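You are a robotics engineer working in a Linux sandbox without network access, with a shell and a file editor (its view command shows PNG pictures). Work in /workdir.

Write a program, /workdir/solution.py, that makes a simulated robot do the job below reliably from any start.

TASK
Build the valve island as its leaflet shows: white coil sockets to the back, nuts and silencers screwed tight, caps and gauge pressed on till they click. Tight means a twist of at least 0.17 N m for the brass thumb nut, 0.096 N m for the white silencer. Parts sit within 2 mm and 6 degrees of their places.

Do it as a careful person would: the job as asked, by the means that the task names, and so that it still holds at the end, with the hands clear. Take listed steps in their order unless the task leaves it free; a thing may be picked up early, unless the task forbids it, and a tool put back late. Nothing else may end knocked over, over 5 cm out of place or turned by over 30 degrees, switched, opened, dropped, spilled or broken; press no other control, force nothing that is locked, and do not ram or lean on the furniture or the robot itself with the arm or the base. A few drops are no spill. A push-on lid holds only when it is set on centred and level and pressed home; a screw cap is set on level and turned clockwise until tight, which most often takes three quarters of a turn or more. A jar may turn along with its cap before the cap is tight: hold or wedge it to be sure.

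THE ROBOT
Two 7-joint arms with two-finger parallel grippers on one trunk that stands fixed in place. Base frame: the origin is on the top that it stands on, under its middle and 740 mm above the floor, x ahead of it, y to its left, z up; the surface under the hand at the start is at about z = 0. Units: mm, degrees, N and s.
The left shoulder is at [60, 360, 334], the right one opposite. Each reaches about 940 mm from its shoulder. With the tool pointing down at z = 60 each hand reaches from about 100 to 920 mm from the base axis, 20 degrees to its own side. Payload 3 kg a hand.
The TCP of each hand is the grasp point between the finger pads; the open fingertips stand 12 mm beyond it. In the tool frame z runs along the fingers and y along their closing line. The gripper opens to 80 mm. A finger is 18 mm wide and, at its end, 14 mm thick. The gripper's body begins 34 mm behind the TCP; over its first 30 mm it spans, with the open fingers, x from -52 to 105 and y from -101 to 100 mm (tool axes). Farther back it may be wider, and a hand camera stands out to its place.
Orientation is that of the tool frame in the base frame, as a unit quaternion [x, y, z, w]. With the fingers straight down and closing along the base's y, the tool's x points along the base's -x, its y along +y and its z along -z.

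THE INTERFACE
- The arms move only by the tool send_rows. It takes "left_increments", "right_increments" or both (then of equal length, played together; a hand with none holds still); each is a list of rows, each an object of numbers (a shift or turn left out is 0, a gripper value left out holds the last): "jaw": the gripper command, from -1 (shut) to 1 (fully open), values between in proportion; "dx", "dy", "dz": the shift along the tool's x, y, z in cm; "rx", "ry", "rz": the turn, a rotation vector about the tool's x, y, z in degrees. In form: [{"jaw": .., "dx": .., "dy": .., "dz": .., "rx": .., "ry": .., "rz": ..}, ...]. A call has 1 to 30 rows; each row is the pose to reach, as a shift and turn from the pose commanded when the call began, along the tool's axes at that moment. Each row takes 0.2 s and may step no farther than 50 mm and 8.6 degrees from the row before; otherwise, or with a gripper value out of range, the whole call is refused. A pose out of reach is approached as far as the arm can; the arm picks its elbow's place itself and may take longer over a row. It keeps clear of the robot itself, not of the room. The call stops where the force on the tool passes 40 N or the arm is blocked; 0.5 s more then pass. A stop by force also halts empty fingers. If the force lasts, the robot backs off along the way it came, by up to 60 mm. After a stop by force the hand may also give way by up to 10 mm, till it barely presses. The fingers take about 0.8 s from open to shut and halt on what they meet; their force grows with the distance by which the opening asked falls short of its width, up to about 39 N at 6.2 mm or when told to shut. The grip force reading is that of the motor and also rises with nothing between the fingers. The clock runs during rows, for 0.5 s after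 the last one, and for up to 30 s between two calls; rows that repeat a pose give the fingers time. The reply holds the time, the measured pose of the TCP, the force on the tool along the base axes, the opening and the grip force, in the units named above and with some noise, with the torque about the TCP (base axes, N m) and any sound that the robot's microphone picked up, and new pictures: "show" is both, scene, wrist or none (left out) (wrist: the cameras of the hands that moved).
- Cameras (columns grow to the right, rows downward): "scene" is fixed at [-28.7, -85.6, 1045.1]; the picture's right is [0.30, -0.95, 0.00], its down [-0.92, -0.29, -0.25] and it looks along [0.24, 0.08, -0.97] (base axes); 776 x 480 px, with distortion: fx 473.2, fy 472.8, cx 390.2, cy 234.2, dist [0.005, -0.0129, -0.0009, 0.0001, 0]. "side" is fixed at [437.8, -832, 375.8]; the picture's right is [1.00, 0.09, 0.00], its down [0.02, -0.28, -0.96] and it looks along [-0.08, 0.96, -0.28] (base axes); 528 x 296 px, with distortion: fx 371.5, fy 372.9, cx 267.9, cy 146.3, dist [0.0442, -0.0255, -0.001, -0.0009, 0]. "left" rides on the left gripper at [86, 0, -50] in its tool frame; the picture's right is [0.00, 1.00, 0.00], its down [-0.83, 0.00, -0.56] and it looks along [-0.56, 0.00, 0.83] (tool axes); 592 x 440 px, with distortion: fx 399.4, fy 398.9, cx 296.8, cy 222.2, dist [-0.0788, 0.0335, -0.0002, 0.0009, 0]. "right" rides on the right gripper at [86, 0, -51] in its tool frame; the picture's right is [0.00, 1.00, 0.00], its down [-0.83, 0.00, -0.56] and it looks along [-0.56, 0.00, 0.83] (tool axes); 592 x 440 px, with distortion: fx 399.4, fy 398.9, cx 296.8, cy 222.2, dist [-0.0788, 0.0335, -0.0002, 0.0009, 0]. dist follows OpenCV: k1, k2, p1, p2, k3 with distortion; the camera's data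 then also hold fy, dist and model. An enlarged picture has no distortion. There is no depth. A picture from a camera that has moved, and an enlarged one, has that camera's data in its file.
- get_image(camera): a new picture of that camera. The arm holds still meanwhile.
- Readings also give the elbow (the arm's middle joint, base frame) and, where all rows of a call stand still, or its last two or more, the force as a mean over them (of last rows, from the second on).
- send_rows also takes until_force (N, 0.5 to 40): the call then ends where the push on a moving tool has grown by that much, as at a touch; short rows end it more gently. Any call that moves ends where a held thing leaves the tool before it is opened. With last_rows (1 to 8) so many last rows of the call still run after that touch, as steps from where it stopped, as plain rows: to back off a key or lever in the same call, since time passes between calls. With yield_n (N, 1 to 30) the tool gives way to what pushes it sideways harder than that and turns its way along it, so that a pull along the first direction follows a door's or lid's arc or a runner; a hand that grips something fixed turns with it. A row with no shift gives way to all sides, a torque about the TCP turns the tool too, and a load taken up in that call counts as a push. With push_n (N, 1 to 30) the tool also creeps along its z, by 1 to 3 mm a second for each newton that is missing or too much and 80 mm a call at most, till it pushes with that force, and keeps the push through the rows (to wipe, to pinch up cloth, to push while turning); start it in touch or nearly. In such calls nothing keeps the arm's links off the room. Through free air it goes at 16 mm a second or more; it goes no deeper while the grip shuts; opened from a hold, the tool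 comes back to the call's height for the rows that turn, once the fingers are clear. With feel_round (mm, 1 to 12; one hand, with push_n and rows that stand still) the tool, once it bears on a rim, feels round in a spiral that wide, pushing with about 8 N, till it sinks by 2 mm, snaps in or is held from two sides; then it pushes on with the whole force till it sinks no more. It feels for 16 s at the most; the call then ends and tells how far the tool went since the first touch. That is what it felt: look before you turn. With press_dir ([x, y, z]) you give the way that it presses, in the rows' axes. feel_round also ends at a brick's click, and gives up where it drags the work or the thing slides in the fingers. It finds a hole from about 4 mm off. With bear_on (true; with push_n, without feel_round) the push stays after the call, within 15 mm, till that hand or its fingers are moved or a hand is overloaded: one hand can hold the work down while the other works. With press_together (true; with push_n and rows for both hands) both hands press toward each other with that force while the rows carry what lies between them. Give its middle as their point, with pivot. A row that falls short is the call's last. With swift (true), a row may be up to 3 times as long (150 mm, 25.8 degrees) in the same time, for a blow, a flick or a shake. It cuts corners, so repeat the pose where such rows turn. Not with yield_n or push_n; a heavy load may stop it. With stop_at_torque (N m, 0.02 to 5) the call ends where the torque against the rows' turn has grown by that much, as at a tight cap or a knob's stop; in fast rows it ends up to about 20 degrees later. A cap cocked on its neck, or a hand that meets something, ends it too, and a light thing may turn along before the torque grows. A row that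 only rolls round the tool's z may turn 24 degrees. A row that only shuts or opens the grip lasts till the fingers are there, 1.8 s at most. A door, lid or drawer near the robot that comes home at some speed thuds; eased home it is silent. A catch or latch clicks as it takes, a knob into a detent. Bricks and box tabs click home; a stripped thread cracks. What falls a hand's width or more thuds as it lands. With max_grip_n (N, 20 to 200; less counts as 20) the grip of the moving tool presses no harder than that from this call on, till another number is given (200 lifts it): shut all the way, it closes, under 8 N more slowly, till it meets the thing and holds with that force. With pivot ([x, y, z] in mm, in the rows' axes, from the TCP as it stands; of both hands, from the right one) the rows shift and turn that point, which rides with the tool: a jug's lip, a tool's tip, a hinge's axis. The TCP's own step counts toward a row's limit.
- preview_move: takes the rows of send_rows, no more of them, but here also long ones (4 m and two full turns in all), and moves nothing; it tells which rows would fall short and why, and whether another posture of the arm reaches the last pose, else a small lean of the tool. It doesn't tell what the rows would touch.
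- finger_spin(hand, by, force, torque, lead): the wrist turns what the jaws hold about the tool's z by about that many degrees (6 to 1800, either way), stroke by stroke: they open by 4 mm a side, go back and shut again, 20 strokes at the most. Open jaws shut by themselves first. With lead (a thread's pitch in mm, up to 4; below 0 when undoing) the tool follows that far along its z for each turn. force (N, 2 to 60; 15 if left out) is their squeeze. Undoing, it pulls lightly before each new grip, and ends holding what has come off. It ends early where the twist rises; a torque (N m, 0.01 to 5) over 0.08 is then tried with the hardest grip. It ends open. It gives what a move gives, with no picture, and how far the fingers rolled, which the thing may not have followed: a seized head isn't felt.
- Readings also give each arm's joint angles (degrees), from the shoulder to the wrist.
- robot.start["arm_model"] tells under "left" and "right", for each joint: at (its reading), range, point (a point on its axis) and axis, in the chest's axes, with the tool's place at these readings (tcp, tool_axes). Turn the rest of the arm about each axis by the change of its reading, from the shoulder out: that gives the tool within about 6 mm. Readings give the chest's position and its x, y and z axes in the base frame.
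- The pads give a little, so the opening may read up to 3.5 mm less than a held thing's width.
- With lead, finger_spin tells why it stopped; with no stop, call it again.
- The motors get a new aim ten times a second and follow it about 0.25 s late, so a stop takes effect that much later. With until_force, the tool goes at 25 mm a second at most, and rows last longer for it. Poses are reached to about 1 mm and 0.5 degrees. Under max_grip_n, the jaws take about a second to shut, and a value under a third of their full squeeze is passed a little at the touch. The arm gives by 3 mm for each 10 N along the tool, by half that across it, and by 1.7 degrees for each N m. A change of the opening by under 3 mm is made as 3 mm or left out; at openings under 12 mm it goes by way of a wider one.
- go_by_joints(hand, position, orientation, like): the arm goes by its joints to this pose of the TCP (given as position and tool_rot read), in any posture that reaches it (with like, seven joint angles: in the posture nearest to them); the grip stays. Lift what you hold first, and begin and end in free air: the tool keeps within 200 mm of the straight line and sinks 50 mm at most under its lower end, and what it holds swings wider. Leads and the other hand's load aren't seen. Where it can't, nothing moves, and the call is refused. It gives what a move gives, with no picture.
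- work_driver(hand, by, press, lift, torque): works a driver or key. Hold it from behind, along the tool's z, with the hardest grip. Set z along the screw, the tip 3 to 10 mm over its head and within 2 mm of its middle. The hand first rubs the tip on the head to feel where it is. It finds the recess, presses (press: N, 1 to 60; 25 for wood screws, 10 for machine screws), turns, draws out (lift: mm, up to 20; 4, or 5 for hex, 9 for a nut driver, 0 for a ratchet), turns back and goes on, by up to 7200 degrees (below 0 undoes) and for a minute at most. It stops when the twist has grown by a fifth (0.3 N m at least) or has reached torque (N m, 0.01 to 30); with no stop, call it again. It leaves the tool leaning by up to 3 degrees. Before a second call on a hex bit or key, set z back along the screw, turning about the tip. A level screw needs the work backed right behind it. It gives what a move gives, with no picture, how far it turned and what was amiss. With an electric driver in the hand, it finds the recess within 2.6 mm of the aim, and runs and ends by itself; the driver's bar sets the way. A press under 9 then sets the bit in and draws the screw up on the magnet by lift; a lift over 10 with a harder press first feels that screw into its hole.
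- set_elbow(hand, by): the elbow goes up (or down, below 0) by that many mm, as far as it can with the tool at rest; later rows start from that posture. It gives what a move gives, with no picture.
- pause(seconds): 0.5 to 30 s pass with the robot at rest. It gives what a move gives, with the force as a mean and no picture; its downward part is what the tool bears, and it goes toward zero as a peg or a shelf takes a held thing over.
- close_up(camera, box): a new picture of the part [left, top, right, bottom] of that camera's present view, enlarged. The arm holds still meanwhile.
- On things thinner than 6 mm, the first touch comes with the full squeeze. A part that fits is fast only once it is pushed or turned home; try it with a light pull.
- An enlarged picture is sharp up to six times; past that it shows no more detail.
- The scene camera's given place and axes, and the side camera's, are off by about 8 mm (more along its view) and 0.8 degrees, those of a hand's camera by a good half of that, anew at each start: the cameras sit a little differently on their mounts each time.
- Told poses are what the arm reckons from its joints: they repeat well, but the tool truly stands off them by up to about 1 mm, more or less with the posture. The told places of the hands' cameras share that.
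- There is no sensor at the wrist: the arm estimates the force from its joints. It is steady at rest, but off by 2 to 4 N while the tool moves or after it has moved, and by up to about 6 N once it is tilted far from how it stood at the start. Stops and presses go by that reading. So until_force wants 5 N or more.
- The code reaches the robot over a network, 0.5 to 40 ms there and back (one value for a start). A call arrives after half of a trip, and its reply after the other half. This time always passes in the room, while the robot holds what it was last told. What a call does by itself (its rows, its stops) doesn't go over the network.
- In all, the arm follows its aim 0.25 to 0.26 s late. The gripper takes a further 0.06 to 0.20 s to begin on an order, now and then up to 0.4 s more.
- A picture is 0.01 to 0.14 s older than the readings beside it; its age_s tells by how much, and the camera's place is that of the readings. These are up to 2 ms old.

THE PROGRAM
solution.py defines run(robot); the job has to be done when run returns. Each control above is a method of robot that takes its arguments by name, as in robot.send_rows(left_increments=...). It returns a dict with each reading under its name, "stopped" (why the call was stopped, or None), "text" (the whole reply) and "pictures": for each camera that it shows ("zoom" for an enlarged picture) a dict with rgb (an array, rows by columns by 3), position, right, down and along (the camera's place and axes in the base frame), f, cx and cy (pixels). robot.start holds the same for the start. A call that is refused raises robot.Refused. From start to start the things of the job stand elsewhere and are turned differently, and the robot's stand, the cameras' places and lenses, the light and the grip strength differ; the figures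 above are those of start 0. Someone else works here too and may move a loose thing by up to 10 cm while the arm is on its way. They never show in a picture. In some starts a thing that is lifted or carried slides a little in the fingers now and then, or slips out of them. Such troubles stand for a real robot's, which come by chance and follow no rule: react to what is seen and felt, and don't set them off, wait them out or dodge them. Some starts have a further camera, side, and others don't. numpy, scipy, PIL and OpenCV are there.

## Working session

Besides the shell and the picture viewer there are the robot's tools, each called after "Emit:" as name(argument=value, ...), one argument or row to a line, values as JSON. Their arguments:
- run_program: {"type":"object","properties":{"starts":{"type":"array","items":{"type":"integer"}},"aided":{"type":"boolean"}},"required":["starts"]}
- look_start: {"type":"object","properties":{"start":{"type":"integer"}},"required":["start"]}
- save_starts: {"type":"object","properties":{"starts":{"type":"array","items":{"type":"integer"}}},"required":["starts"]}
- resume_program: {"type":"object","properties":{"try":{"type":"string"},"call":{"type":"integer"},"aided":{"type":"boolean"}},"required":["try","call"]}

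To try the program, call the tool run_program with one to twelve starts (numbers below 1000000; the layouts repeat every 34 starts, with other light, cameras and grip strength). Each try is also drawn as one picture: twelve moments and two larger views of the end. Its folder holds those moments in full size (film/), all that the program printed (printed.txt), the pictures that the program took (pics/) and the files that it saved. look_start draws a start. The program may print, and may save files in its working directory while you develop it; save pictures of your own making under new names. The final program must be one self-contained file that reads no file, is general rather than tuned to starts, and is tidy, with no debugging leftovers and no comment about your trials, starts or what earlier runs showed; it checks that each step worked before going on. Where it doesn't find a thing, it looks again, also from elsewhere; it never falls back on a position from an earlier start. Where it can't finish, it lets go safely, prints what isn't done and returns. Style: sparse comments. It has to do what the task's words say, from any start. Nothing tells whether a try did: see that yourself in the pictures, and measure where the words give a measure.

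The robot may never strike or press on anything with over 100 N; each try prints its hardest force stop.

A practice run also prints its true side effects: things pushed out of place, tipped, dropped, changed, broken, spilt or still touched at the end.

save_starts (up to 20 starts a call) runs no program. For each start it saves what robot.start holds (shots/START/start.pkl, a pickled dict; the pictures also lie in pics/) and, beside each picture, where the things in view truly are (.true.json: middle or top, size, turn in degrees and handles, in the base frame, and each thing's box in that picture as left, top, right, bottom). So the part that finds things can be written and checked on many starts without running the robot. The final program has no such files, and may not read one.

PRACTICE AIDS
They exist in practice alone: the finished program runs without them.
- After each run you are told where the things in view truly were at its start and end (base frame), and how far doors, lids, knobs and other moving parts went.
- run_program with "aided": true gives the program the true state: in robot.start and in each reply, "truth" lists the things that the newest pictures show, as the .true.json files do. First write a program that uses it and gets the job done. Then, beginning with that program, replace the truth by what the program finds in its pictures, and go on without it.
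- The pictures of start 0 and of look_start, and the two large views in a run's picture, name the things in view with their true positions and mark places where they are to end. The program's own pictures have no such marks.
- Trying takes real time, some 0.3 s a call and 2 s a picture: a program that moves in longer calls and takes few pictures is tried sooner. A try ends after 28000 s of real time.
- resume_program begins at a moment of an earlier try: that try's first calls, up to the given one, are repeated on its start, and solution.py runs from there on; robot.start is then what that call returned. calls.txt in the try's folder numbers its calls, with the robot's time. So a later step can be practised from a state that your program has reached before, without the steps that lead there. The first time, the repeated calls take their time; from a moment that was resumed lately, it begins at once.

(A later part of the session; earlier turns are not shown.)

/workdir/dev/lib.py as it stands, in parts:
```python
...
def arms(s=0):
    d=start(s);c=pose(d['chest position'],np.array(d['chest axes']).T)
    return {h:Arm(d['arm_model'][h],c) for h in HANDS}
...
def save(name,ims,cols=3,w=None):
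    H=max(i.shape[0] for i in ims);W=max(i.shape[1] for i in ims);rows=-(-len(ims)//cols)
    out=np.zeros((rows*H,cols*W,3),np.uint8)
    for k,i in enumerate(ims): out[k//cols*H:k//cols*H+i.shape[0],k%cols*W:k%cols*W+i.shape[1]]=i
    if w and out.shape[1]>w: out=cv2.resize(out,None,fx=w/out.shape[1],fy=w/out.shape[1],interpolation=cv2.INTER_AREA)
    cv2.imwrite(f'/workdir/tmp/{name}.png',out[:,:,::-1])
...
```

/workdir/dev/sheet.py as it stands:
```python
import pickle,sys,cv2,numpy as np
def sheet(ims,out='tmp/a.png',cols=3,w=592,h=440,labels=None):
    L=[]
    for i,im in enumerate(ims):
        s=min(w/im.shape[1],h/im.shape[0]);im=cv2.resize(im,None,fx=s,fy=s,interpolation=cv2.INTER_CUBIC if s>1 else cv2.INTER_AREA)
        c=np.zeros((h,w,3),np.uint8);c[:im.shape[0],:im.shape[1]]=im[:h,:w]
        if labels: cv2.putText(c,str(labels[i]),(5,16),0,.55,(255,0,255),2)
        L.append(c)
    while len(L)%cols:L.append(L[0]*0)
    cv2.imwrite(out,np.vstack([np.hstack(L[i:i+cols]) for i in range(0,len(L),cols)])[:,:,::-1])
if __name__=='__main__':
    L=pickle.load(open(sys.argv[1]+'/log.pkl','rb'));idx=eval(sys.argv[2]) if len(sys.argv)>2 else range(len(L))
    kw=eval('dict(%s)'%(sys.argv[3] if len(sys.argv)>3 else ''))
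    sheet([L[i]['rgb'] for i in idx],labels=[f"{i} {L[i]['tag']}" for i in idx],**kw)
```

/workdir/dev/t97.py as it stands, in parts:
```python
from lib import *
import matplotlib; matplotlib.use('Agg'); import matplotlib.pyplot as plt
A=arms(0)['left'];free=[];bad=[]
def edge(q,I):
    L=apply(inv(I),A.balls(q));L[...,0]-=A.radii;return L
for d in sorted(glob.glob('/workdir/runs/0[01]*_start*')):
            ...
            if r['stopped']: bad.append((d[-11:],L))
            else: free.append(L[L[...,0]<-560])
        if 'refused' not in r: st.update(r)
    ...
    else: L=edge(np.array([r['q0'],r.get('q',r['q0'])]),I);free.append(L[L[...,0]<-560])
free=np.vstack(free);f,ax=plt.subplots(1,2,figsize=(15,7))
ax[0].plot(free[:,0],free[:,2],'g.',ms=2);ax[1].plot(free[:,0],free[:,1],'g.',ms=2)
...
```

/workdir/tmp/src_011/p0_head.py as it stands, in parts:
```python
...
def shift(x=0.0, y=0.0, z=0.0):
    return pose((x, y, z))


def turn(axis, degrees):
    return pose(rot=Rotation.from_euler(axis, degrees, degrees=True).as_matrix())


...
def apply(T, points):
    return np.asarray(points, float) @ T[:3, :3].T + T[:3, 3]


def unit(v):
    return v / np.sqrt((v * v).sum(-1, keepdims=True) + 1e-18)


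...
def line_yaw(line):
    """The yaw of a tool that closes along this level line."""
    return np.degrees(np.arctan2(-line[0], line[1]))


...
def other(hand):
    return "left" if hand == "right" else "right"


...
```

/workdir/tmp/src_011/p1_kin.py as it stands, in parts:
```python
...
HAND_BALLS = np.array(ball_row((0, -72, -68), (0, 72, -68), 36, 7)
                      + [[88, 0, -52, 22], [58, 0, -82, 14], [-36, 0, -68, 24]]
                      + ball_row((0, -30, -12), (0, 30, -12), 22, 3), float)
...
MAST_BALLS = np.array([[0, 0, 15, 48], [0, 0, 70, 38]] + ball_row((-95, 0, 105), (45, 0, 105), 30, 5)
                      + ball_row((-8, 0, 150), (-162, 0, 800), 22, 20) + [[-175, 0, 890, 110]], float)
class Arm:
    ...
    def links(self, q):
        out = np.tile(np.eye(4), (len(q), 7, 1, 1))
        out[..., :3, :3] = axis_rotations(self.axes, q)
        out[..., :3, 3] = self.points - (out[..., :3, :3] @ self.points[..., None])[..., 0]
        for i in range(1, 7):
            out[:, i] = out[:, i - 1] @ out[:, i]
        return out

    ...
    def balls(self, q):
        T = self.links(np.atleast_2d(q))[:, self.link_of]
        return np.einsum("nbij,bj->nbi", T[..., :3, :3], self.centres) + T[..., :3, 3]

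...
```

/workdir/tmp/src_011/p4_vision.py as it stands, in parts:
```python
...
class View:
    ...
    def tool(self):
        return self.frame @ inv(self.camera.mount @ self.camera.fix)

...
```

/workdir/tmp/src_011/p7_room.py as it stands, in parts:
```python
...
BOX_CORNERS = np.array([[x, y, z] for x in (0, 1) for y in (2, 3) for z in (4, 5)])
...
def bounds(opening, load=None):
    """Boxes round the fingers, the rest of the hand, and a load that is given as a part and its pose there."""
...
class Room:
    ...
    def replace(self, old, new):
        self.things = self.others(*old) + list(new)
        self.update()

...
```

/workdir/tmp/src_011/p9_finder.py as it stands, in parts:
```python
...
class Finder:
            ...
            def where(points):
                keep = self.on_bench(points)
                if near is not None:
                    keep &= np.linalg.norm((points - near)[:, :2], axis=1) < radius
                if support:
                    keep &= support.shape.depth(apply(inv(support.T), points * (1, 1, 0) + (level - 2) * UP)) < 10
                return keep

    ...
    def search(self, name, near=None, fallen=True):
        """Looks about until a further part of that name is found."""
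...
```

```bash
cd /workdir/dev; python3 - <<'E'
s=open('t97.py').read().replace("import matplotlib; matplotlib.use('Agg'); import matplotlib.pyplot as plt\n","")
s=s[:s.index("free=np.vstack(free)")]+'''free=np.vstack(free);im=np.full((800,1500,3),255,np.uint8)
a=lambda p:(int((p[0]+800)*3),int(780-p[2]));b=lambda p:(int((p[0]+800)*3+760),int(400-p[1]*.8))
for u in range(-800,-559,20):
    for o in (0,760): cv2.line(im,((u+800)*3+o,0),((u+800)*3+o,800),(220,220,220));cv2.putText(im,str(-u),((u+800)*3+o,795),0,.4,(0,0,0))
for z in range(0,780,100): cv2.putText(im,'z%d'%z,(0,780-z),0,.4,(0,0,0));cv2.putText(im,'v%d'%(z-400),(760,int(400-(z-400)*.8)),0,.4,(0,0,0))
for p in free: cv2.circle(im,a(p),1,(0,160,0),-1);cv2.circle(im,b(p),1,(0,160,0),-1)
for n,L in bad:
    k=np.unravel_index(L[...,0].argmin(),L.shape[:2]);p=L[:,k[1]];print(n,L[k].round(),A.link_of[k[1]],end='; ')
    for f in (a,b): cv2.polylines(im,[np.array([f(x) for x in p if x[0]<-555] or [(0,0)])],False,(255,0,0),2)
save('a',[im],1)
'''
open('t97.py','w').write(s)
E
timeout 500 python3 t97.py 2>&1 | tail -32
```

```text
Traceback (most recent call last):
  File "/workdir/dev/t97.py", line 24, in <module>
    I=states(f"/workdir/runs/011_start{r['s']}")[0]['island'] if 'I' not in dir() or r['s']!=last else I;last=r['s']
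                                                                                             ^^^^
NameError: name 'last' is not defined. Did you mean: 'Past'?
```

```bash
cd /workdir/dev; sed -i 's/^A=arms(0)\[.left.\];free/last=None;A=arms(0)["left"];free/' t97.py; timeout 500 python3 t97.py 2>&1 | tail -32
```

```text
/009_start7 [-841.  -78.  811.] 6; /009_start7 [-841.  -78.  811.] 6; 010_start35 [-443. -192.  305.] 0; 010_start46 [-878. -151.  487.] 5; 010_start46 [-878. -151.  487.] 5; 010_start46 [-776.   -9.  646.] 5; 010_start46 [-878. -151.  487.] 5; 011_start39 [-506. -226.  306.] 0; 011_start39 [-495. -195.  306.] 0; 011_start44 [-691.  143.  258.] 6; 011_start47 [-497.   64.  192.] 5; 011_start49 [-677. -111.  184.] 5; 011_start49 [-659.  -73.  228.] 5; 011_start49 [-672.  -22.  147.] 5; 011_start49 [-629.  -15.  204.] 5; 011_start53 [-524. -128.  359.] 5; 42 [-631.  -35.  169.] 6; 42 [-642.  133.  191.] 6; 42 [-653.   44.  221.] 5; 45 [-656.  -75.  103.] 6; 45 [-668. -185.  580.] 2; 45 [-697.  142.  520.] 5; 55 [-685. -216.  344.] 5; 55 [-682. -206.  336.] 5; 55 [-676. -207.  292.] 5; 55 [-688. -300.  309.] 4; 55 [-680. -212.  312.] 4; 55 [-672. -249.  330.] 4; 55 [-671. -229.  325.] 4; 55 [-710. -142.  441.] 4; 55 [-671. -117.  126.] 6; 
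```

View /workdir/tmp/a.png

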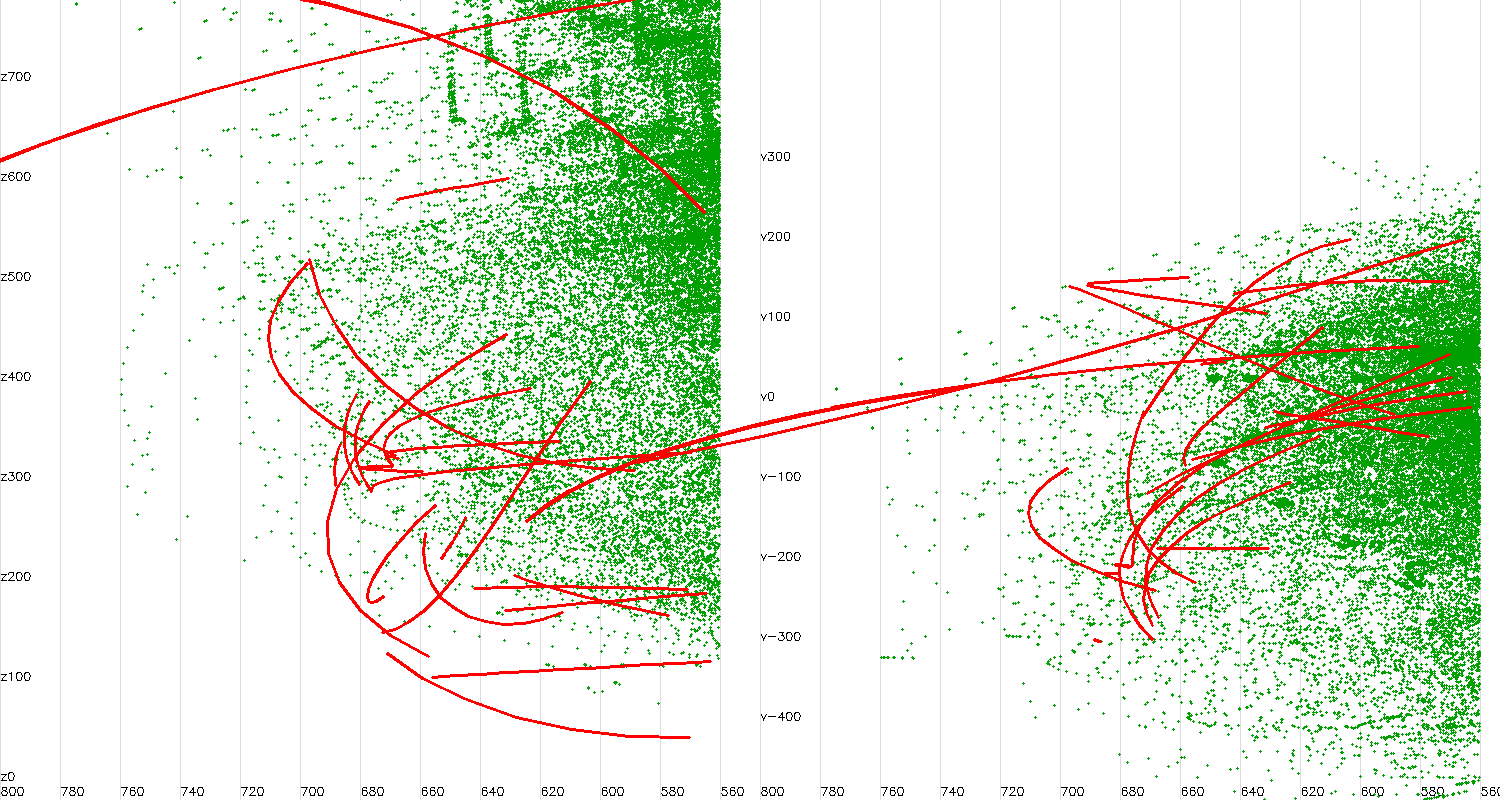

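```bash
cd /workdir/dev; python3 - <<'E'
s=open('t97.py').read()
s=s.replace("L[...,0]-=A.radii;return L","return np.concatenate([L,np.broadcast_to(A.radii[:,None],L.shape[:2]+(1,))],-1)").replace("L[...,0]<-560","L[...,0]<-500")
s=s[:s.index("free=np.vstack(free)")]+'''free=np.vstack(free);pickle.dump((free,bad),open('/workdir/tmp/sill.pkl','wb'))
def gap(L,u,z): return (np.hypot((L[...,0]-u).clip(0),(L[...,2]-z).clip(0))-L[...,3]).min()
use=[(n,L) for n,L in bad if -720<(L[...,0]-L[...,3]).min()<-600]
for z in (100,120,140,160,180,200):
    for u in (-600,-620,-640): print(z,u,round(gap(free,u,z)),[round(gap(L,u,z)) for n,L in use])
'''
open('t98.py','w').write(s)
E
timeout 500 python3 t98.py 2>&1 | tail -32
```

```text
100 -600 -12 [2, 23, 10, -1, 22, 32, 8, -13, -33, -4, -1, -7, -14, -11, 7, 16, 18, 22, 26, -36]
100 -620 5 [2, 29, 17, -1, 40, 37, 22, 6, -33, 1, 5, -2, -4, -2, 12, 17, 22, 25, 28, -35]
100 -640 24 [2, 30, 29, 2, 58, 46, 40, 26, -16, 12, 18, 14, 15, 16, 24, 24, 31, 34, 37, -19]
120 -600 -18 [-18, 4, -9, -21, 15, 13, -5, -14, -36, -24, -21, -24, -28, -26, -13, -4, -2, 2, 6, -36]
120 -620 0 [-18, 9, 0, -21, 34, 19, 15, 2, -36, -16, -10, -11, -9, -12, -4, -3, 4, 7, 10, -36]
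120 -640 9 [-16, 11, 14, -17, 54, 30, 29, 16, -16, -1, 8, 9, 11, 7, 12, 7, 15, 19, 21, -28]
140 -600 -22 [-22, -14, -27, -41, 9, -6, -7, -24, -36, -36, -34, -26, -31, -36, -32, -24, -22, -18, -14, -36]
140 -620 -18 [-22, -11, -14, -41, 26, 2, 0, -11, -36, -25, -16, -14, -11, -16, -14, -21, -13, -10, -7, -36]
140 -640 -8 [-17, -9, 2, -31, 40, 17, 17, 9, -16, -5, 4, 6, 9, 4, 6, -5, 0, 6, 5, -31]
160 -600 -29 [-22, -31, -42, -48, -2, -26, -24, -30, -36, -36, -36, -29, -32, -36, -35, -36, -36, -36, -34, -36]
160 -620 -26 [-22, -31, -25, -48, 11, -10, -6, -12, -36, -25, -16, -15, -13, -16, -15, -27, -28, -20, -23, -36]
160 -640 -22 [-22, -27, -7, -32, 26, 10, 10, 8, -16, -5, 4, 5, 6, 4, 5, -7, -9, 0, -9, -31]
180 -600 -48 [-26, -48, -48, -48, -17, -31, -30, -30, -36, -36, -36, -38, -36, -36, -35, -36, -36, -36, -36, -36]
180 -620 -44 [-22, -48, -33, -48, -2, -11, -18, -12, -36, -25, -16, -18, -20, -21, -21, -27, -30, -20, -32, -36]
180 -640 -32 [-22, -37, -13, -32, 16, 9, 0, 6, -16, -5, 4, 2, -1, -4, -8, -7, -10, 0, -24, -31]
200 -600 -48 [-36, -48, -48, -48, -28, -31, -36, -30, -36, -36, -36, -41, -39, -36, -35, -36, -36, -36, -36, -36]
200 -620 -48 [-33, -48, -36, -48, -8, -11, -22, -22, -36, -25, -16, -21, -24, -26, -30, -30, -30, -25, -36, -36]
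200 -640 -45 [-22, -37, -16, -32, 12, 9, -2, -7, -16, -5, 4, -6, -6, -6, -11, -16, -15, -9, -36, -31]
```

```bash
cd /workdir/dev; cat > t99.py <<'E'
from lib import *
import collections
D=[r for r in pickle.load(open('/workdir/tmp/probe.pkl','rb')) if 'q' in r and r['kind']!='trouble'];A=arms(0)
B=[]
for r in D:
    r['short']=np.linalg.norm((r['aim']-r['T'])[:3,3])
    if 'meet' in r['text'] and not r['stopped']: B.append(r)
print(np.percentile([r['short'] for r in B],[5,25,50,75,95]),len(B))
print(np.percentile([float(re.search(r'short by ([\d.]+)',r['text'])[1]) for r in B],[5,25,50,75,95]))
g=collections.defaultdict(list)
for r in B:
    if r['short']<2.5: continue
    a,b=A[r['h']],A[other(r['h'])];m=a.balls(r['q'])[0];o=b.balls(r['qo'])[0]
    nm=np.array([f'L{l+1}' for l in a.link_of],object);n=len(HAND_BALLS);nm[-n:]=['body']*7+['cam','brk','back']+['fing']*3
    S={'foot':a.foot,'ofoot':b.foot,'mast':MAST_BALLS,'L1':np.c_[m,a.radii][a.link_of==0],'L2':np.c_[m,a.radii][a.link_of==1],'oL1':np.c_[o,b.radii][b.link_of==0],'oL2+':np.c_[o,b.radii][b.link_of>0]}
    best=[]
    for k,s in S.items():
        far=a.link_of>=(4 if k in('L1','L2') else 3)
        d=(np.linalg.norm(m[far,None]-s[:,:3],axis=2)-a.radii[far,None]-s[:,3]).min(1);best.append((d.min(),k,nm[far][d.argmin()]))
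    d,k,p=min(best);g['arm' if 'other arm' in r['text'] else 'body',k,p].append(d)
for k,v in sorted(g.items()):
    if len(v)>3: print(k,len(v),np.percentile(v,[0,10,50,90,100]).round())
E
timeout 500 python3 t99.py
```

```text
[ 1.    5.05  7.72  9.79 12.01] 1294
[ 4.  6.  8. 10. 12.]
('arm', 'oL1', 'L5') 12 [ 3.  4. 11. 21. 24.]
('arm', 'oL1', 'L6') 23 [ 8.  9. 12. 20. 21.]
('arm', 'oL1', 'L7') 23 [-14.  -7.   6.  17.  20.]
('arm', 'oL1', 'back') 9 [-3.  3.  9. 20. 22.]
('arm', 'oL1', 'body') 21 [-9. -3.  7. 37. 38.]
('arm', 'oL1', 'cam') 69 [-19. -11.   1.  13.  21.]
('body', 'L1', 'L5') 147 [-36.  -6.  11.  41.  49.]
('body', 'L1', 'L6') 57 [ 5. 14. 22. 32. 41.]
('body', 'L1', 'back') 16 [ 2.  3. 21. 25. 43.]
('body', 'L1', 'body') 19 [-3.  6. 23. 38. 41.]
('body', 'L1', 'cam') 111 [-11.  -0.  18.  27.  46.]
('body', 'L1', 'fing') 7 [-2.  6. 37. 40. 43.]
('body', 'foot', 'back') 8 [22. 22. 26. 33. 34.]
('body', 'foot', 'body') 21 [20. 21. 29. 40. 41.]
('body', 'foot', 'cam') 17 [12. 14. 21. 28. 34.]
('body', 'foot', 'fing') 64 [15. 24. 34. 42. 51.]
('body', 'mast', 'L4') 9 [-14. -11.   0.   4.   6.]
('body', 'mast', 'L5') 19 [-11.  -4.  22.  27.  32.]
('body', 'mast', 'L6') 13 [ 4. 14. 30. 36. 36.]
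('body', 'mast', 'back') 17 [-37. -31. -12.  -2.   4.]
('body', 'mast', 'body') 117 [-48. -37. -21.  -3.  14.]
('body', 'mast', 'cam') 73 [-41. -21. -10.  -2.  11.]
('body', 'mast', 'fing') 91 [-40. -31. -20.  -4.  14.]
('body', 'oL1', 'L5') 28 [ 3.  6. 25. 36. 39.]
('body', 'oL1', 'L6') 25 [13. 14. 21. 36. 38.]
('body', 'oL1', 'back') 9 [20. 21. 25. 37. 41.]
('body', 'oL1', 'body') 31 [ 9. 14. 36. 44. 46.]
('body', 'oL1', 'cam') 63 [-14.   5.  18.  27.  43.]
('body', 'ofoot', 'back') 4 [31. 31. 35. 39. 40.]
('body', 'ofoot', 'body') 22 [26. 30. 36. 42. 45.]
('body', 'ofoot', 'cam') 11 [27. 27. 30. 33. 36.]
('body', 'ofoot', 'fing') 41 [24. 29. 33. 39. 41.]
```

```bash
cd /workdir/dev; rm -f ../tmp/a.png; cat > t100.py <<'E'
from lib import *
D=[r for r in pickle.load(open('/workdir/tmp/probe.pkl','rb')) if 'q' in r and r['kind']!='trouble'];A=arms(0)
B=[r for r in D if 'meet' in r['text'] and not r['stopped'] and np.linalg.norm((r['aim']-r['T'])[:3,3])>2.5]
def panel(pts,title,s=1.5,c=(250,250)):
    im=np.full((500,500,3),255,np.uint8)
    for k in range(-300,301,50): cv2.line(im,(int(c[0]+k*s),0),(int(c[0]+k*s),500),(225,)*3 if k else (0,0,0));cv2.line(im,(0,int(c[1]-k*s)),(500,int(c[1]-k*s)),(225,)*3 if k else (0,0,0))
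    for p,col in pts: cv2.circle(im,(int(c[0]+p[0]*s),int(c[1]-p[1]*s)),2,col,-1)
    cv2.putText(im,title,(5,15),0,.5,(0,0,0));return im
P={k:[] for k in('base','mast','L1')}
for r in B:
    T=r['T'];n=unit((T-r['aim'])[:3,3]);a=A[r['h']];pts=apply(T,bounds(r['op'])[:11][:,BOX_CORNERS].reshape(-1,3))
    c={'own':a.shoulder,'other':A[other(r['h'])].shoulder,'mast':np.zeros(3)}[r['kind']]*(1,1,0);p=pts-c
    i=np.argmin(np.hypot(p[:,0],p[:,1]));col=((255,0,0),(0,0,255),(0,160,0),(200,0,200))[0 if i<48 else 1 if i<64 else 2 if i<72 else 3];x=p[i]
    if r['kind']=='mast': P['mast'].append((x,col))
    elif x[2]<140: P['base'].append((x,col))
    else: P['L1'].append((apply(turn('z',-(r['q'] if r['kind']=='own' else r['qo'])[0]),x),col))
ims=[panel(P[k],k+' xy') for k in P]+[panel([((np.hypot(*p[:2]),p[2]),c) for p,c in P[k]],k+' r-z',1.5,(50,480)) for k in P]
save('a',ims,3)
E
timeout 500 python3 t100.py
```

```text
(no output)
```

View /workdir/tmp/a.png

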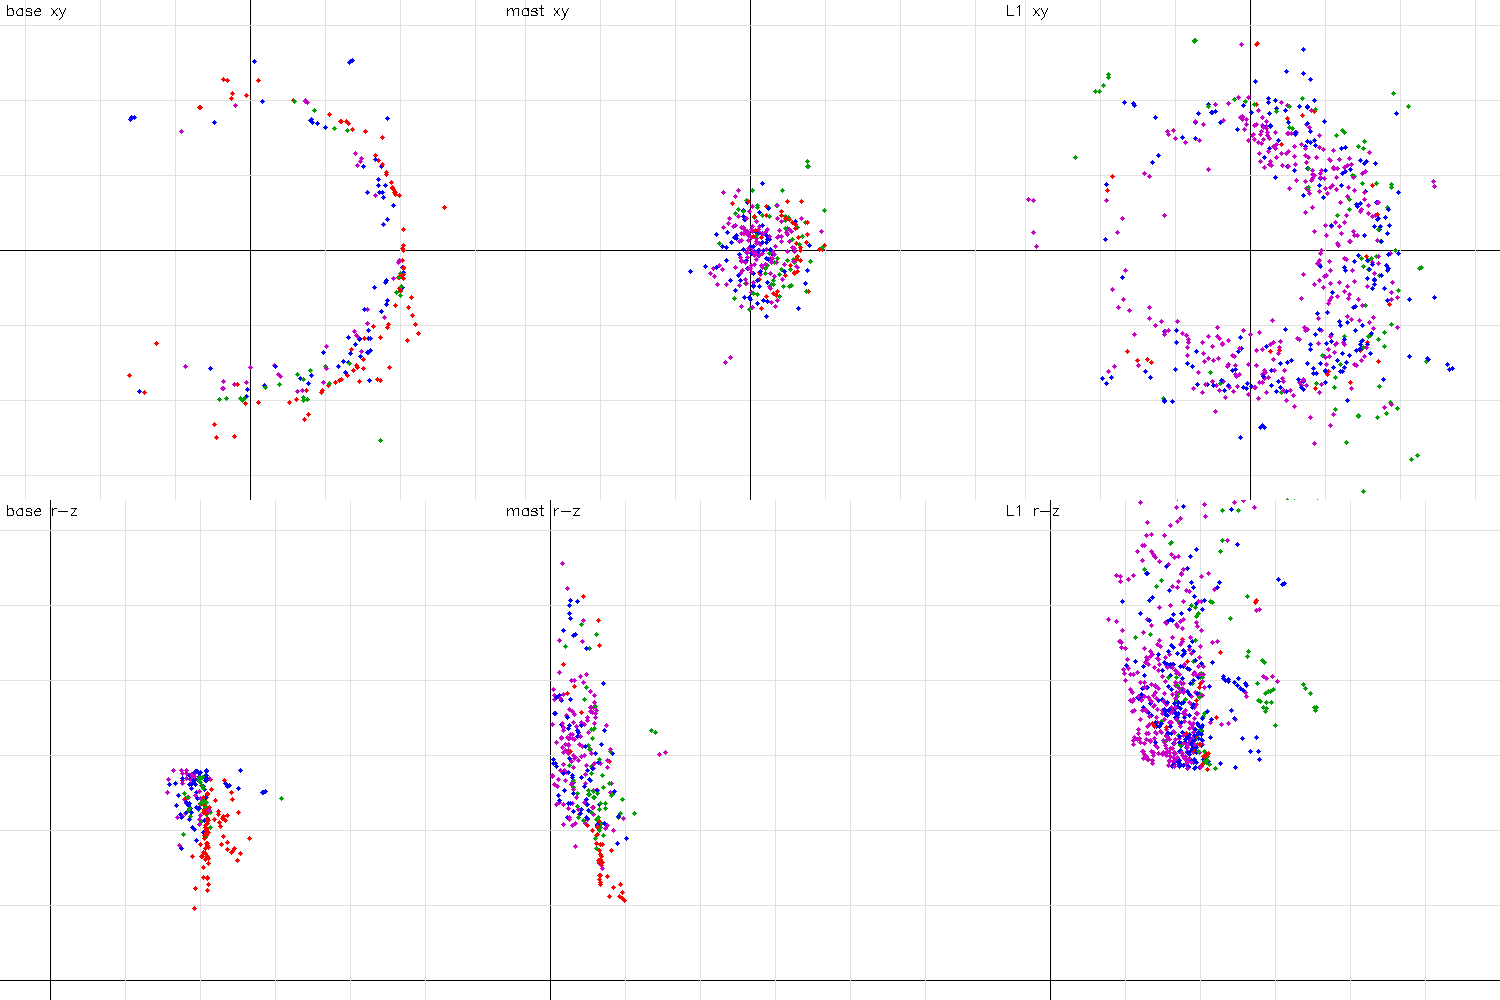

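```bash
cd /workdir/dev; cat > t101.py <<'E'
from lib import *
for s in (0,5):
  for h,a in arms(s).items(): print(h,(a.points-a.shoulder).round(1).tolist(),a.axes.round(2).tolist(),(a.tool[:3,3]-a.shoulder).round(1),a.tool[:3,:3].round(2).tolist(),a.shoulder.round(1))
E
python3 t101.py | head -3; grep -n "\.balls(\|\.radii\|link_of\|\.foot\|\.column\|MAST_BALLS\|HAND_BALLS\|own_gap\|base_gaps\|arm_gaps\|\.postures(\|\.allows\|\.reach(\|can_glide" ../src/*.py | grep -v "p1_kin\|p7_room" | cut -c1-170; python3 -c "import torch" ; python3 -c "import jax"
```

```text
left [[0.0, 0.0, 0.0], [0.0, 0.0, 0.0], [-0.0, -0.0, 316.0], [82.5, 0.0, 316.0], [-0.1, 0.0, 700.1], [-0.1, 0.0, 700.1], [-88.1, 0.1, 807.1]] [[0.0, 0.0, -1.0], [0.0, 1.0, -0.0], [-0.0, -0.0, -1.0], [0.0, 1.0, -0.0], [0.0, -0.0, -1.0], [0.0, 1.0, -0.0], [0.0, -0.0, -1.0]] [-88.1   0.1 907.1] [[1.0, 0.0, -0.0], [-0.0, 1.0, 0.0], [0.0, -0.0, 1.0]] [ 60.  359.9 334.1]
right [[-0.0, 0.0, 0.0], [0.0, 0.0, 0.0], [-0.1, -0.0, 316.0], [82.5, -0.0, 316.0], [-0.0, -0.0, 699.9], [-0.0, -0.0, 699.9], [-88.0, -0.0, 807.0]] [[0.0, 0.0, 1.0], [0.0, 1.0, 0.0], [-0.0, 0.0, 1.0], [0.0, 1.0, 0.0], [0.0, 0.0, 1.0], [0.0, 1.0, 0.0], [-0.0, -0.0, 1.0]] [-88.  -0. 907.] [[1.0, 0.0, -0.0], [-0.0, 1.0, -0.0], [0.0, 0.0, 1.0]] [  60.  -360.1  334.1]
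left [[-0.0, -0.0, 0.0], [0.0, 0.0, 0.0], [-0.0, 0.0, 316.0], [82.5, -0.0, 316.0], [0.1, -0.0, 700.0], [0.1, -0.0, 700.0], [-88.0, -0.0, 807.0]] [[0.0, 0.0, -1.0], [-0.0, 1.0, 0.0], [-0.0, 0.0, -1.0], [-0.0, 1.0, 0.0], [-0.0, -0.0, -1.0], [-0.0, 1.0, -0.0], [-0.0, -0.0, -1.0]] [-88.  -0. 907.] [[1.0, -0.0, 0.0], [0.0, 1.0, 0.0], [-0.0, -0.0, 1.0]] [ 59.7 360.  333.9]
../src/p2_shapes.py:119:        self.centres, self.radii, self.cover = centres, radii, np.c_[centres, radii]
../src/p2_shapes.py:124:        return ((along > 0) & ((off * off).sum(1) - along ** 2 < self.radii ** 2)).any(1)
../src/p6_rig.py:75:    def can_glide(self, hand, *goals):
../src/p6_rig.py:100:        balls = [MAST_BALLS]
../src/p6_rig.py:102:            links = np.c_[arm.balls(joints[side])[0], arm.radii]
../src/p6_rig.py:103:            balls += [links[arm.link_of < 5] if side == hand else links, arm.foot]
../src/p8_survey.py:75:                room.reach(hand, rig.gaze(hand, np.array([280, y, 0.0]), 0, 480, 0))
../src/p8_survey.py:90:            q, cost = room.postures(hand, T, 10)
../src/p8_survey.py:102:                room.reach(hand, T)
../src/p8_survey.py:155:                    q, cost = room.postures(hand, T, 15)
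../src/p9_finder.py:114:            q, cost = room.postures(hand, T, 10)
../src/pa_plan.py:227:        q, cost = room.postures(hand, T)
../src/pa_plan.py:230:            keep = (arm.slack(ends) > 8) & (room.arm_gaps(hand, ends) > 0)
../src/pa_plan.py:241:            near = self.room.base_gaps(hand, np.array([stance.q, stance.q_high])) < 25
../src/pa_plan.py:243:                self.room.allows(hand, T) for T, ask in zip((stance.T, stance.high), near) if ask)
../src/pb_work.py:68:            if not self.rig.can_glide(hand, above, stance.T):Traceback (most recent call last):
  File "<string>", line 1, in <module>
    import torch
ModuleNotFoundError: No module named 'torch'
Traceback (most recent call last):
  File "<string>", line 1, in <module>
    import jax
ModuleNotFoundError: No module named 'jax'
```

```bash
cd /workdir/dev; cat > fitb.py <<'E'
from lib import *
import collections
A=arms(0);np.set_printoptions(precision=0)
def load():
    D=[]
    for d in sorted(glob.glob('/workdir/runs/01[2-9]_*/probe.pkl')):
        with open(d,'rb') as f:
            while True:
                try: D.append(pickle.load(f))
                except Exception: break
    return D
D=[r for r in load() if r['kind']!='trouble' and 'T' in r and 'q0' in r and 'q' in r]
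S=[]
for r in D:
    edge='meet' in r['text'] and not r['stopped'] and np.linalg.norm((r['aim']-r['T'])[:3,3])>2.5
    S.append((r['h'],r['q'],r['qo'],r['op'],edge,r['kind']));S.append((r['h'],r['q0'],r['qo'],r['op'],False,r['kind']))
# link -1 foot, 0..6 links, 7 hand (tool axes), 8/9 fingers, 10 mast
M=[(-1,0,0,-320,72),(-1,0,0,-270,70),(-1,-5,0,-235,60),(-1,-70,35,-320,62),(-1,-70,-35,-320,62),(-1,-70,0,-275,65),
(0,0,0,-150,56),(0,0,0,-75,56),(0,0,0,0,56),(0,0,-74,0,56),(0,0,-37,-70,56),
(1,0,74,0,56),(1,0,0,70,56),(1,0,0,140,56),(1,0,37,70,56),
(2,0,0,250,56),(2,82,0,316,56),(2,82,56,316,56),(2,41,28,283,56),
(3,82,-56,316,56),(3,0,0,385,56),(3,41,-28,350,56),
(4,0,0,490,56),(4,0,20,550,54),(4,0,45,620,50),(4,0,78,700,52),
(5,0,0,700,48),(5,-44,0,700,46),(5,-88,0,662,44),(5,-88,0,707,44),
(7,0,0,-130,44),(7,0,66,-128,28),(7,0,-66,-128,28),
*[(7,0,y,-92,28) for y in (-72,-24,24,72)],*[(7,0,y,-54,21) for y in (-82,-41,0,41,82)],
(7,88,0,-52,19),(7,58,0,-80,10),(7,-36,0,-68,20),(8,0,7,3,11),(8,0,13,-20,14),
(10,0,0,0,40),*[(10,-.23*z,0,z,18) for z in range(60,700,45)]]
M=np.array(M,float);L=M[:,0].astype(int);P0=M[:,1:].copy()
def frames(h,q,op):
    a=A[h];l=a.links(q[None])[0];sh=shift(*a.shoulder);T=l[6]@a.tool
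    return [*(l@sh),T,T@shift(y=op/2),T@turn('z',180)@shift(y=op/2),np.eye(4),sh]
idx=np.r_[np.arange(len(L)),np.where(L==8)[0]];lk=np.r_[L,[9]*(L==8).sum()]
mov=np.where((lk>=2)&(lk<10))[0];own=np.where((lk<=4)|(lk==10))[0];oth=np.where(lk<=3)[0]
ok=np.c_[(lk[own][None]==10)|(np.minimum(lk[mov],7)[:,None]-lk[own][None]>=int(os.environ.get('SEP',4))),np.ones((len(mov),len(oth)),bool)]
FA=np.array([np.array(frames(h,q,op))[lk] for h,q,qo,op,*_ in S]);FO=np.array([np.array(frames(other(h),qo,80))[lk[oth]] for h,q,qo,op,*_ in S])
F1=FA[:,mov];F2=np.concatenate([FA[:,own],FO],1);i1=idx[mov];i2=np.r_[idx[own],idx[oth]];E=np.array([s[4] for s in S])
def gaps(P):
    a=np.einsum('nbij,bj->nbi',F1[...,:3,:3],P[i1,:3])+F1[...,:3,3];b=np.einsum('nbij,bj->nbi',F2[...,:3,:3],P[i2,:3])+F2[...,:3,3]
    d=np.sqrt(np.maximum((a*a).sum(2)[:,:,None]+(b*b).sum(2)[:,None]-2*a@b.transpose(0,2,1),0))-P[i1,3][:,None]-P[i2,3];d[:,~ok]=999
    k=d.reshape(len(d),-1).argmin(1);i,j=np.unravel_index(k,ok.shape);n=np.arange(len(d));return d[n,i,j]-30,i,j,unit(a[n,i]-b[n,j])
P=P0.copy()
for it in range(40):
    g,i,j,u=gaps(P);use=np.where(E|(g<0))[0];J=np.zeros((len(use),len(P),4));n=np.arange(len(use))
    J[n,i1[i[use]],:3]+=np.einsum('ni,nij->nj',u[use],F1[use,i[use],:3,:3]);J[n,i2[j[use]],:3]-=np.einsum('ni,nij->nj',u[use],F2[use,j[use],:3,:3]);J[n,i1[i[use]],3]-=1;J[n,i2[j[use]],3]-=1
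    J=J.reshape(len(use),-1);w=1/(1+(g[use]/max(3,20-it))**2);pr=np.where(L==10,.01,.04).repeat(4)*np.tile([1,1,1,4],len(P))
    P-=.6*np.linalg.solve((J.T*w)@J+np.diag(pr+.3),(J.T*w)@g[use]+pr*(P-P0).ravel()).reshape(-1,4)
    if it%13==0: print(it,np.percentile(g[E],[1,5,25,50,75,95,99]),np.percentile(g[~E],[0,1]))
g,i,j,u=gaps(P);G=collections.defaultdict(list)
for n in np.where(E|(g<-3))[0]: G[int(L[i1[i[n]]]),int(L[i2[j[n]]]),'o'*int(j[n]>=len(own))].append(g[n])
print('; '.join(f'{k} {len(v)} {np.percentile(v,[0,10,90,100])}' for k,v in sorted(G.items())))
cnt=np.bincount(np.r_[i1[i[E]],i2[j[E]]],minlength=len(P))
print('; '.join(f'{l}{p.round().astype(int).tolist()}x{c}' for l,p,c in zip(L,P,cnt)))
pickle.dump((L,P),open('/workdir/tmp/balls.pkl','wb'))
E
timeout 500 python3 fitb.py | sed -e 's/  */ /g' -e 's/\. / /g'
```

```text
0 [-37 -30 -14 -4 7 20 25.] [-55 -43.]
13 [-11 -8 -2 0 3 9 14.] [-15 -8.]
26 [-11 -7 -2 0 3 9 17.] [-14 -5.]
39 [-11 -8 -2 0 3 9 16.] [-15 -5.]
(2, 10, '') 3 [-1 -1 1 1.]; (3, 10, '') 4 [-1 -1 2 2.]; (4, 0, '') 2 [-0 -0 -0 -0.]; (4, 0, 'o') 18 [-11 -8 5 7.]; (4, 1, 'o') 1 [4 4 4 4.]; (4, 10, '') 12 [-10 -2 5 8.]; (5, 0, '') 98 [-4 -2 8 37.]; (5, 0, 'o') 21 [-4 -3 3 4.]; (5, 1, '') 98 [-4 -3 7 20.]; (5, 1, 'o') 15 [-11 -7 5 12.]; (5, 10, '') 13 [-18 -16 5 16.]; (7, -1, '') 133 [-15 -9 6 13.]; (7, -1, 'o') 158 [-12 -5 9 16.]; (7, 0, '') 23 [-7 -6 8 18.]; (7, 0, 'o') 58 [-9 -3 2 7.]; (7, 1, '') 13 [-4 -2 21 23.]; (7, 1, 'o') 21 [-8 -4 4 6.]; (7, 10, '') 160 [-6 -3 5 40.]; (8, -1, '') 150 [-19 -10 2 12.]; (8, -1, 'o') 130 [-14 -3 6 10.]; (8, 10, '') 121 [-9 -3 3 10.]
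-1[6, 7, -315, 76]x8; -1[-1, 1, -260, 78]x80; -1[3, 0, -230, 76]x433; -1[-70, 35, -320, 62]x0; -1[-62, -24, -318, 59]x0; -1[-68, 3, -263, 76]x17; 0[-4, -1, -136, 41]x18; 0[-24, 15, -75, 50]x5; 0[-3, 4, 14, 55]x10; 0[-7, -78, 9, 47]x182; 0[-18, -23, -46, 42]x4; 1[0, 74, 20, 55]x143; 1[0, 0, 70, 56]x0; 1[0, 0, 140, 56]x0; 1[0, 37, 70, 56]x0; 2[0, 0, 250, 56]x0; 2[79, -1, 313, 55]x0; 2[72, 53, 316, 55]x3; 2[41, 28, 283, 56]x0; 3[81, -55, 317, 56]x1; 3[16, 3, 400, 52]x3; 3[45, -27, 351, 55]x0; 4[-2, 2, 491, 55]x1; 4[-2, 17, 548, 53]x2; 4[-3, 6, 613, 40]x0; 4[10, 68, 728, 42]x30; 5[13, 0, 710, 58]x163; 5[-44, 0, 700, 46]x0; 5[-83, 2, 654, 41]x29; 5[-77, -4, 699, 48]x48; 7[3, 0, -140, 42]x17; 7[-5, 70, -112, 20]x4; 7[-2, -61, -121, 25]x9; 7[-6, -75, -92, 22]x9; 7[0, -24, -92, 28]x0; 7[-1, 24, -92, 28]x0; 7[-3, 64, -78, 28]x12; 7[5, -83, -47, 16]x107; 7[-1, -41, -54, 21]x1; 7[0, 0, -54, 21]x0; 7[3, 38, -56, 22]x3; 7[-1, 87, -45, 15]x99; 7[91, -1, -68, 13]x220; 7[59, -4, -89, 10]x1; 7[-26, 8, -51, 25]x70; 8[0, 9, 5, 9]x376; 8[-2, 13, -22, 12]x2; 10[9, 0, 18, 25]x75; 10[0, 0, 78, 7]x63; 10[-7, 0, 122, -4]x41; 10[-13, -1, 161, -5]x56; 10[-23, 1, 193, -3]x33; 10[-29, -12, 258, -13]x21; 10[-62, -7, 283, 0]x8; 10[-88, 4, 349, 9]x3; 10[-84, 1, 376, 10]x2; 10[-97, 0, 420, 9]x0; 10[-103, 6, 473, 14]x4; 10[-116, -8, 519, 21]x4; 10[-128, 0, 555, 18]x0; 10[-138, 0, 600, 18]x0; 10[-148, 0, 645, 18]x0; 10[-159, 0, 690, 18]x0
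```

```bash
cd /workdir/dev; python3 - <<'E'
s=open('fitb.py').read()
s=s.replace("(7,88,0,-52,19),(7,58,0,-80,10),(7,-36,0,-68,20),(8,0,7,3,11),(8,0,13,-20,14),",
"(7,92,0,-60,11),(7,80,0,-42,11),(7,88,9,-55,9),(7,88,-9,-55,9),(7,58,0,-80,10),(7,-40,14,-56,12),(7,-40,-14,-56,12),(7,-40,0,-82,12),(7,12,90,-44,10),(7,-12,90,-44,10),(7,12,-90,-44,10),(7,-12,-90,-44,10),(8,4,9,7,5),(8,-4,9,7,5),(8,0,3,7,5),(8,0,16,-22,11),")
s=s.replace("(-1,0,0,-320,72),(-1,0,0,-270,70),(-1,-5,0,-235,60)","(-1,0,0,-320,72),(-1,0,0,-280,72),(-1,0,0,-245,70),(-1,0,0,-210,58),(-1,-25,25,-250,58),(-1,-25,-25,-250,58)")
s=s.replace("(0,0,0,-150,56),","(0,0,0,-170,52),(0,0,0,-120,52),(0,0,-90,0,40),").replace("(1,0,74,0,56),","(1,0,74,0,56),(1,0,90,0,40),").replace("(5,0,0,700,48),","(5,0,0,700,48),(5,10,-20,700,40),(5,10,20,700,40),").replace("(4,0,78,700,52),","(4,0,78,700,52),(4,0,95,700,35),")
s=s.replace("range(40)","range(66)").replace("20-it","20-it/2").replace(".01,.04",".01,.02")
open('fitb2.py','w').write(s)
E
timeout 500 python3 fitb2.py | sed -e 's/  */ /g' -e 's/\. / /g'
```

```text
0 [-37 -28 -12 -4 5 13 18.] [-55 -43.]
13 [-10 -7 -2 0 3 8 14.] [-15 -5.]
26 [-10 -6 -2 0 2 8 14.] [-18 -5.]
39 [-10 -6 -1 0 2 8 15.] [-25 -4.]
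52 [-11 -6 -1 0 2 8 16.] [-27 -4.]
65 [-11 -6 -1 0 2 7 16.] [-30 -4.]
(2, 10, '') 7 [-4 -3 0 0.]; (4, 0, '') 70 [-3 -1 3 7.]; (4, 0, 'o') 32 [-5 -3 4 6.]; (4, 1, 'o') 2 [-2 -2 0 0.]; (4, 10, '') 14 [-3 -3 2 3.]; (5, 0, '') 40 [-6 -3 4 39.]; (5, 0, 'o') 17 [-1 -1 3 3.]; (5, 1, '') 90 [-4 -2 7 20.]; (5, 1, 'o') 11 [-10 -7 5 11.]; (5, 10, '') 13 [-30 -24 5 12.]; (7, -1, '') 137 [-12 -7 5 14.]; (7, -1, 'o') 156 [-12 -4 8 16.]; (7, 0, '') 18 [-3 -1 5 11.]; (7, 0, 'o') 55 [-11 -4 2 8.]; (7, 1, '') 14 [-8 -3 21 23.]; (7, 1, 'o') 23 [-5 -4 3 5.]; (7, 10, '') 153 [-8 -2 3 39.]; (8, -1, '') 138 [-18 -8 5 17.]; (8, -1, 'o') 122 [-13 -3 7 12.]; (8, 0, 'o') 1 [-1 -1 -1 -1.]; (8, 10, '') 129 [-8 -3 2 10.]
-1[-1, 3, -321, 71]x0; -1[6, 7, -285, 70]x36; -1[3, 1, -231, 74]x447; -1[1, 0, -211, 58]x0; -1[2, 21, -255, 56]x10; -1[-20, -21, -264, 59]x27; -1[-70, 35, -320, 62]x0; -1[-70, -25, -324, 59]x0; -1[-73, 10, -263, 67]x11; 0[5, -3, -168, 39]x7; 0[-20, 3, -115, 46]x13; 0[-6, -92, 7, 33]x96; 0[-23, 12, -63, 48]x3; 0[-7, 8, 3, 52]x9; 0[-12, -62, 33, 52]x93; 0[-20, -41, -36, 42]x9; 1[7, 80, 9, 43]x95; 1[-3, 83, 24, 47]x43; 1[0, 0, 70, 56]x0; 1[0, 0, 140, 56]x0; 1[0, 37, 70, 56]x0; 2[0, 0, 250, 56]x0; 2[84, -2, 314, 56]x3; 2[68, 50, 311, 54]x3; 2[41, 28, 283, 56]x0; 3[83, -56, 317, 56]x0; 3[18, 0, 393, 51]x0; 3[48, -26, 353, 54]x0; 4[-3, 3, 490, 55]x2; 4[19, 9, 526, 53]x38; 4[3, 0, 590, 48]x32; 4[-8, 65, 722, 43]x13; 4[-6, 109, 715, 18]x31; 5[0, 0, 700, 48]x0; 5[13, -6, 710, 55]x80; 5[26, 9, 716, 41]x21; 5[-44, 0, 700, 46]x0; 5[-79, 1, 656, 44]x22; 5[-77, -3, 699, 49]x44; 7[4, 1, -141, 43]x13; 7[-8, 80, -112, 17]x5; 7[-1, -64, -133, 21]x8; 7[-5, -80, -105, 24]x11; 7[-1, -24, -92, 28]x0; 7[-1, 24, -92, 28]x1; 7[0, 67, -92, 27]x8; 7[1, -82, -54, 18]x27; 7[-1, -41, -54, 21]x0; 7[0, 0, -54, 21]x0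; 7[3, 37, -50, 22]x2; 7[0, 83, -49, 20]x20; 7[98, -7, -69, 7]x42; 7[79, 14, -55, -1]x11; 7[103, 10, -60, 0]x109; 7[119, -22, -46, -18]x49; 7[59, -4, -89, 11]x2; 7[-35, 12, -43, 16]x50; 7[-44, -8, -54, 7]x19; 7[-39, 2, -81, 12]x4; 7[13, 95, -41, 3]x24; 7[-4, 91, -39, 11]x59; 7[21, -95, -37, -1]x54; 7[0, -84, -27, 0]x28; 8[5, 15, 14, -1]x151; 8[-11, 14, 13, -4]x132; 8[3, 4, 9, 4]x87; 8[-2, 16, -19, 11]x5; 10[8, -1, 19, 24]x82; 10[0, 0, 76, 7]x64; 10[-10, -2, 128, -4]x36; 10[-14, -1, 159, -5]x49; 10[-22, -1, 190, -5]x32; 10[-34, 5, 233, -4]x14; 10[-40, -1, 265, -4]x23; 10[-86, 3, 358, 10]x3; 10[-88, -2, 375, 14]x0; 10[-98, 5, 419, 9]x0; 10[-105, 0, 477, 18]x8; 10[-117, 0, 510, 18]x0; 10[-128, 0, 555, 18]x0; 10[-138, 0, 600, 18]x0; 10[-148, 0, 645, 18]x0; 10[-159, 0, 690, 18]x0
```

```bash
cd /workdir/dev; cat fitb.py > t102.py; cat >> t102.py <<'E'
print()
R=[D[n//2] for n in range(len(S))]
for op in (20,32,40,66,80):
    k=[n for n in np.where(E)[0] if L[i1[i[n]]]==8 and abs(S[n][3]-op)<3]
    if k: print(op,len(k),np.percentile(g[k],[0,10,50,90,100]))
k=[n for n in np.where(E)[0] if L[i1[i[n]]]==8 and L[i2[j[n]]]==-1];k.sort(key=lambda n:g[n])
for n in k[:8]+k[-8:]:
    r=R[n];c=F2[n,j[n],:3,3]*(1,1,0);print(round(g[n]),r['kind'],r['op'],r['T'][:3,3]-c,round(line_yaw(r['T'][:3,1])),r['T'][:3,2]*100,(r['T']-r['aim'])[:3,3],re.search(r'short by.*?degrees',r['text'])[0][9:],r['q'])
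E
timeout 500 python3 t102.py | sed -e 's/  */ /g' -e 's/\. / /g' | tail -22
```

```text
20 80 [-10 -3 0 2 10.]
32 78 [-10 -4 0 3 5.]
40 100 [-12 -7 1 6 12.]
66 85 [-14 -10 -0 4 10.]
80 35 [-19 -9 1 5 8.]
-19 own 80.0 [ -53 -118 129.] -155 [ 67 38 -64.] [-5 -9 6.] 12.0 mm and 1.0 degrees [-88 -21 -53 174 -2 68 28.]
-14 own 65.9 [ 29 -115 169.] -12 [-85 16 -50.] [ 2 -4 3.] 5.0 mm and 0.0 degrees [ 4 -24 38 174 32 90 -2.]
-14 own 65.9 [ 36 -111 169.] -11 [-85 16 -50.] [ 1 -3 2.] 4.0 mm and 0.0 degrees [ 15 -21 23 174 26 86 4.]
-12 own 39.6 [ 37 -103 65.] -83 [ -4 87 -50.] [ 6 -9 5.] 11.0 mm and 1.0 degrees [-137 20 48 166 -12 63 7.]
-12 own 66.0 [ -24 -117 103.] -74 [-35 79 -50.] [-5 -5 7.] 10.0 mm and 1.0 degrees [ -3 -70 -104 161 -56 112 58.]
-11 other 66.0 [ 87 60 173.] 175 [-17 2 -99.] [7 4 5.] 10.0 mm and 0.0 degrees [ 26 67 75 93 -57 73 -75.]
-11 own 80.0 [ 61 -89 88.] -69 [-28 71 -64.] [ 6 -9 8.] 12.0 mm and 0.0 degrees [-132 -10 75 173 18 61 -8.]
-11 own 80.0 [ 22 -114 69.] -57 [-35 54 -76.] [ 3 -3 3.] 5.0 mm and 0.0 degrees [-134 -56 104 174 61 76 -52.]
8 other 40.0 [ 84 111 157.] 110 [ 26 -72 -65.] [3 5 4.] 7.0 mm and 0.0 degrees [ 46 26 34 123 -135 21 -48.]
8 other 40.0 [ 70 -120 144.] 72 [ 15 48 -87.] [ 4 -6 4.] 9.0 mm and 0.0 degrees [ 66 23 11 126 -73 6 75.]
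8 other 80.0 [138 -13 132.] 20 [-32 -12 -94.] [ 3 -1 3.] 4.0 mm and 0.0 degrees [ 46 57 42 77 -18 54 102.]
9 own 65.9 [ 85 -113 53.] -21 [-60 22 -77.] [ 3 -4 2.] 6.0 mm and 0.0 degrees [131 23 -76 171 50 58 -20.]
10 other 66.0 [ 71 -129 155.] -13 [-63 13 -77.] [ 6 -4 6.] 9.0 mm and 0.0 degrees [ 26 38 52 116 16 44 74.]
10 other 40.0 [ 77 -117 152.] 70 [ 17 47 -87.] [ 3 -11 5.] 13.0 mm and 1.0 degrees [ 65 22 12 126 -70 7 73.]
10 other 40.0 [ 66 -122 150.] 73 [ 16 47 -87.] [ 5 -8 4.] 10.0 mm and 1.0 degrees [ 66 22 12 127 -72 6 72.]
12 own 40.0 [ 33 125 158.] 52 [-51 -57 -65.] [4 7 4.] 10.0 mm and 1.0 degrees [116 -42 -70 171 -21 81 30.]
```

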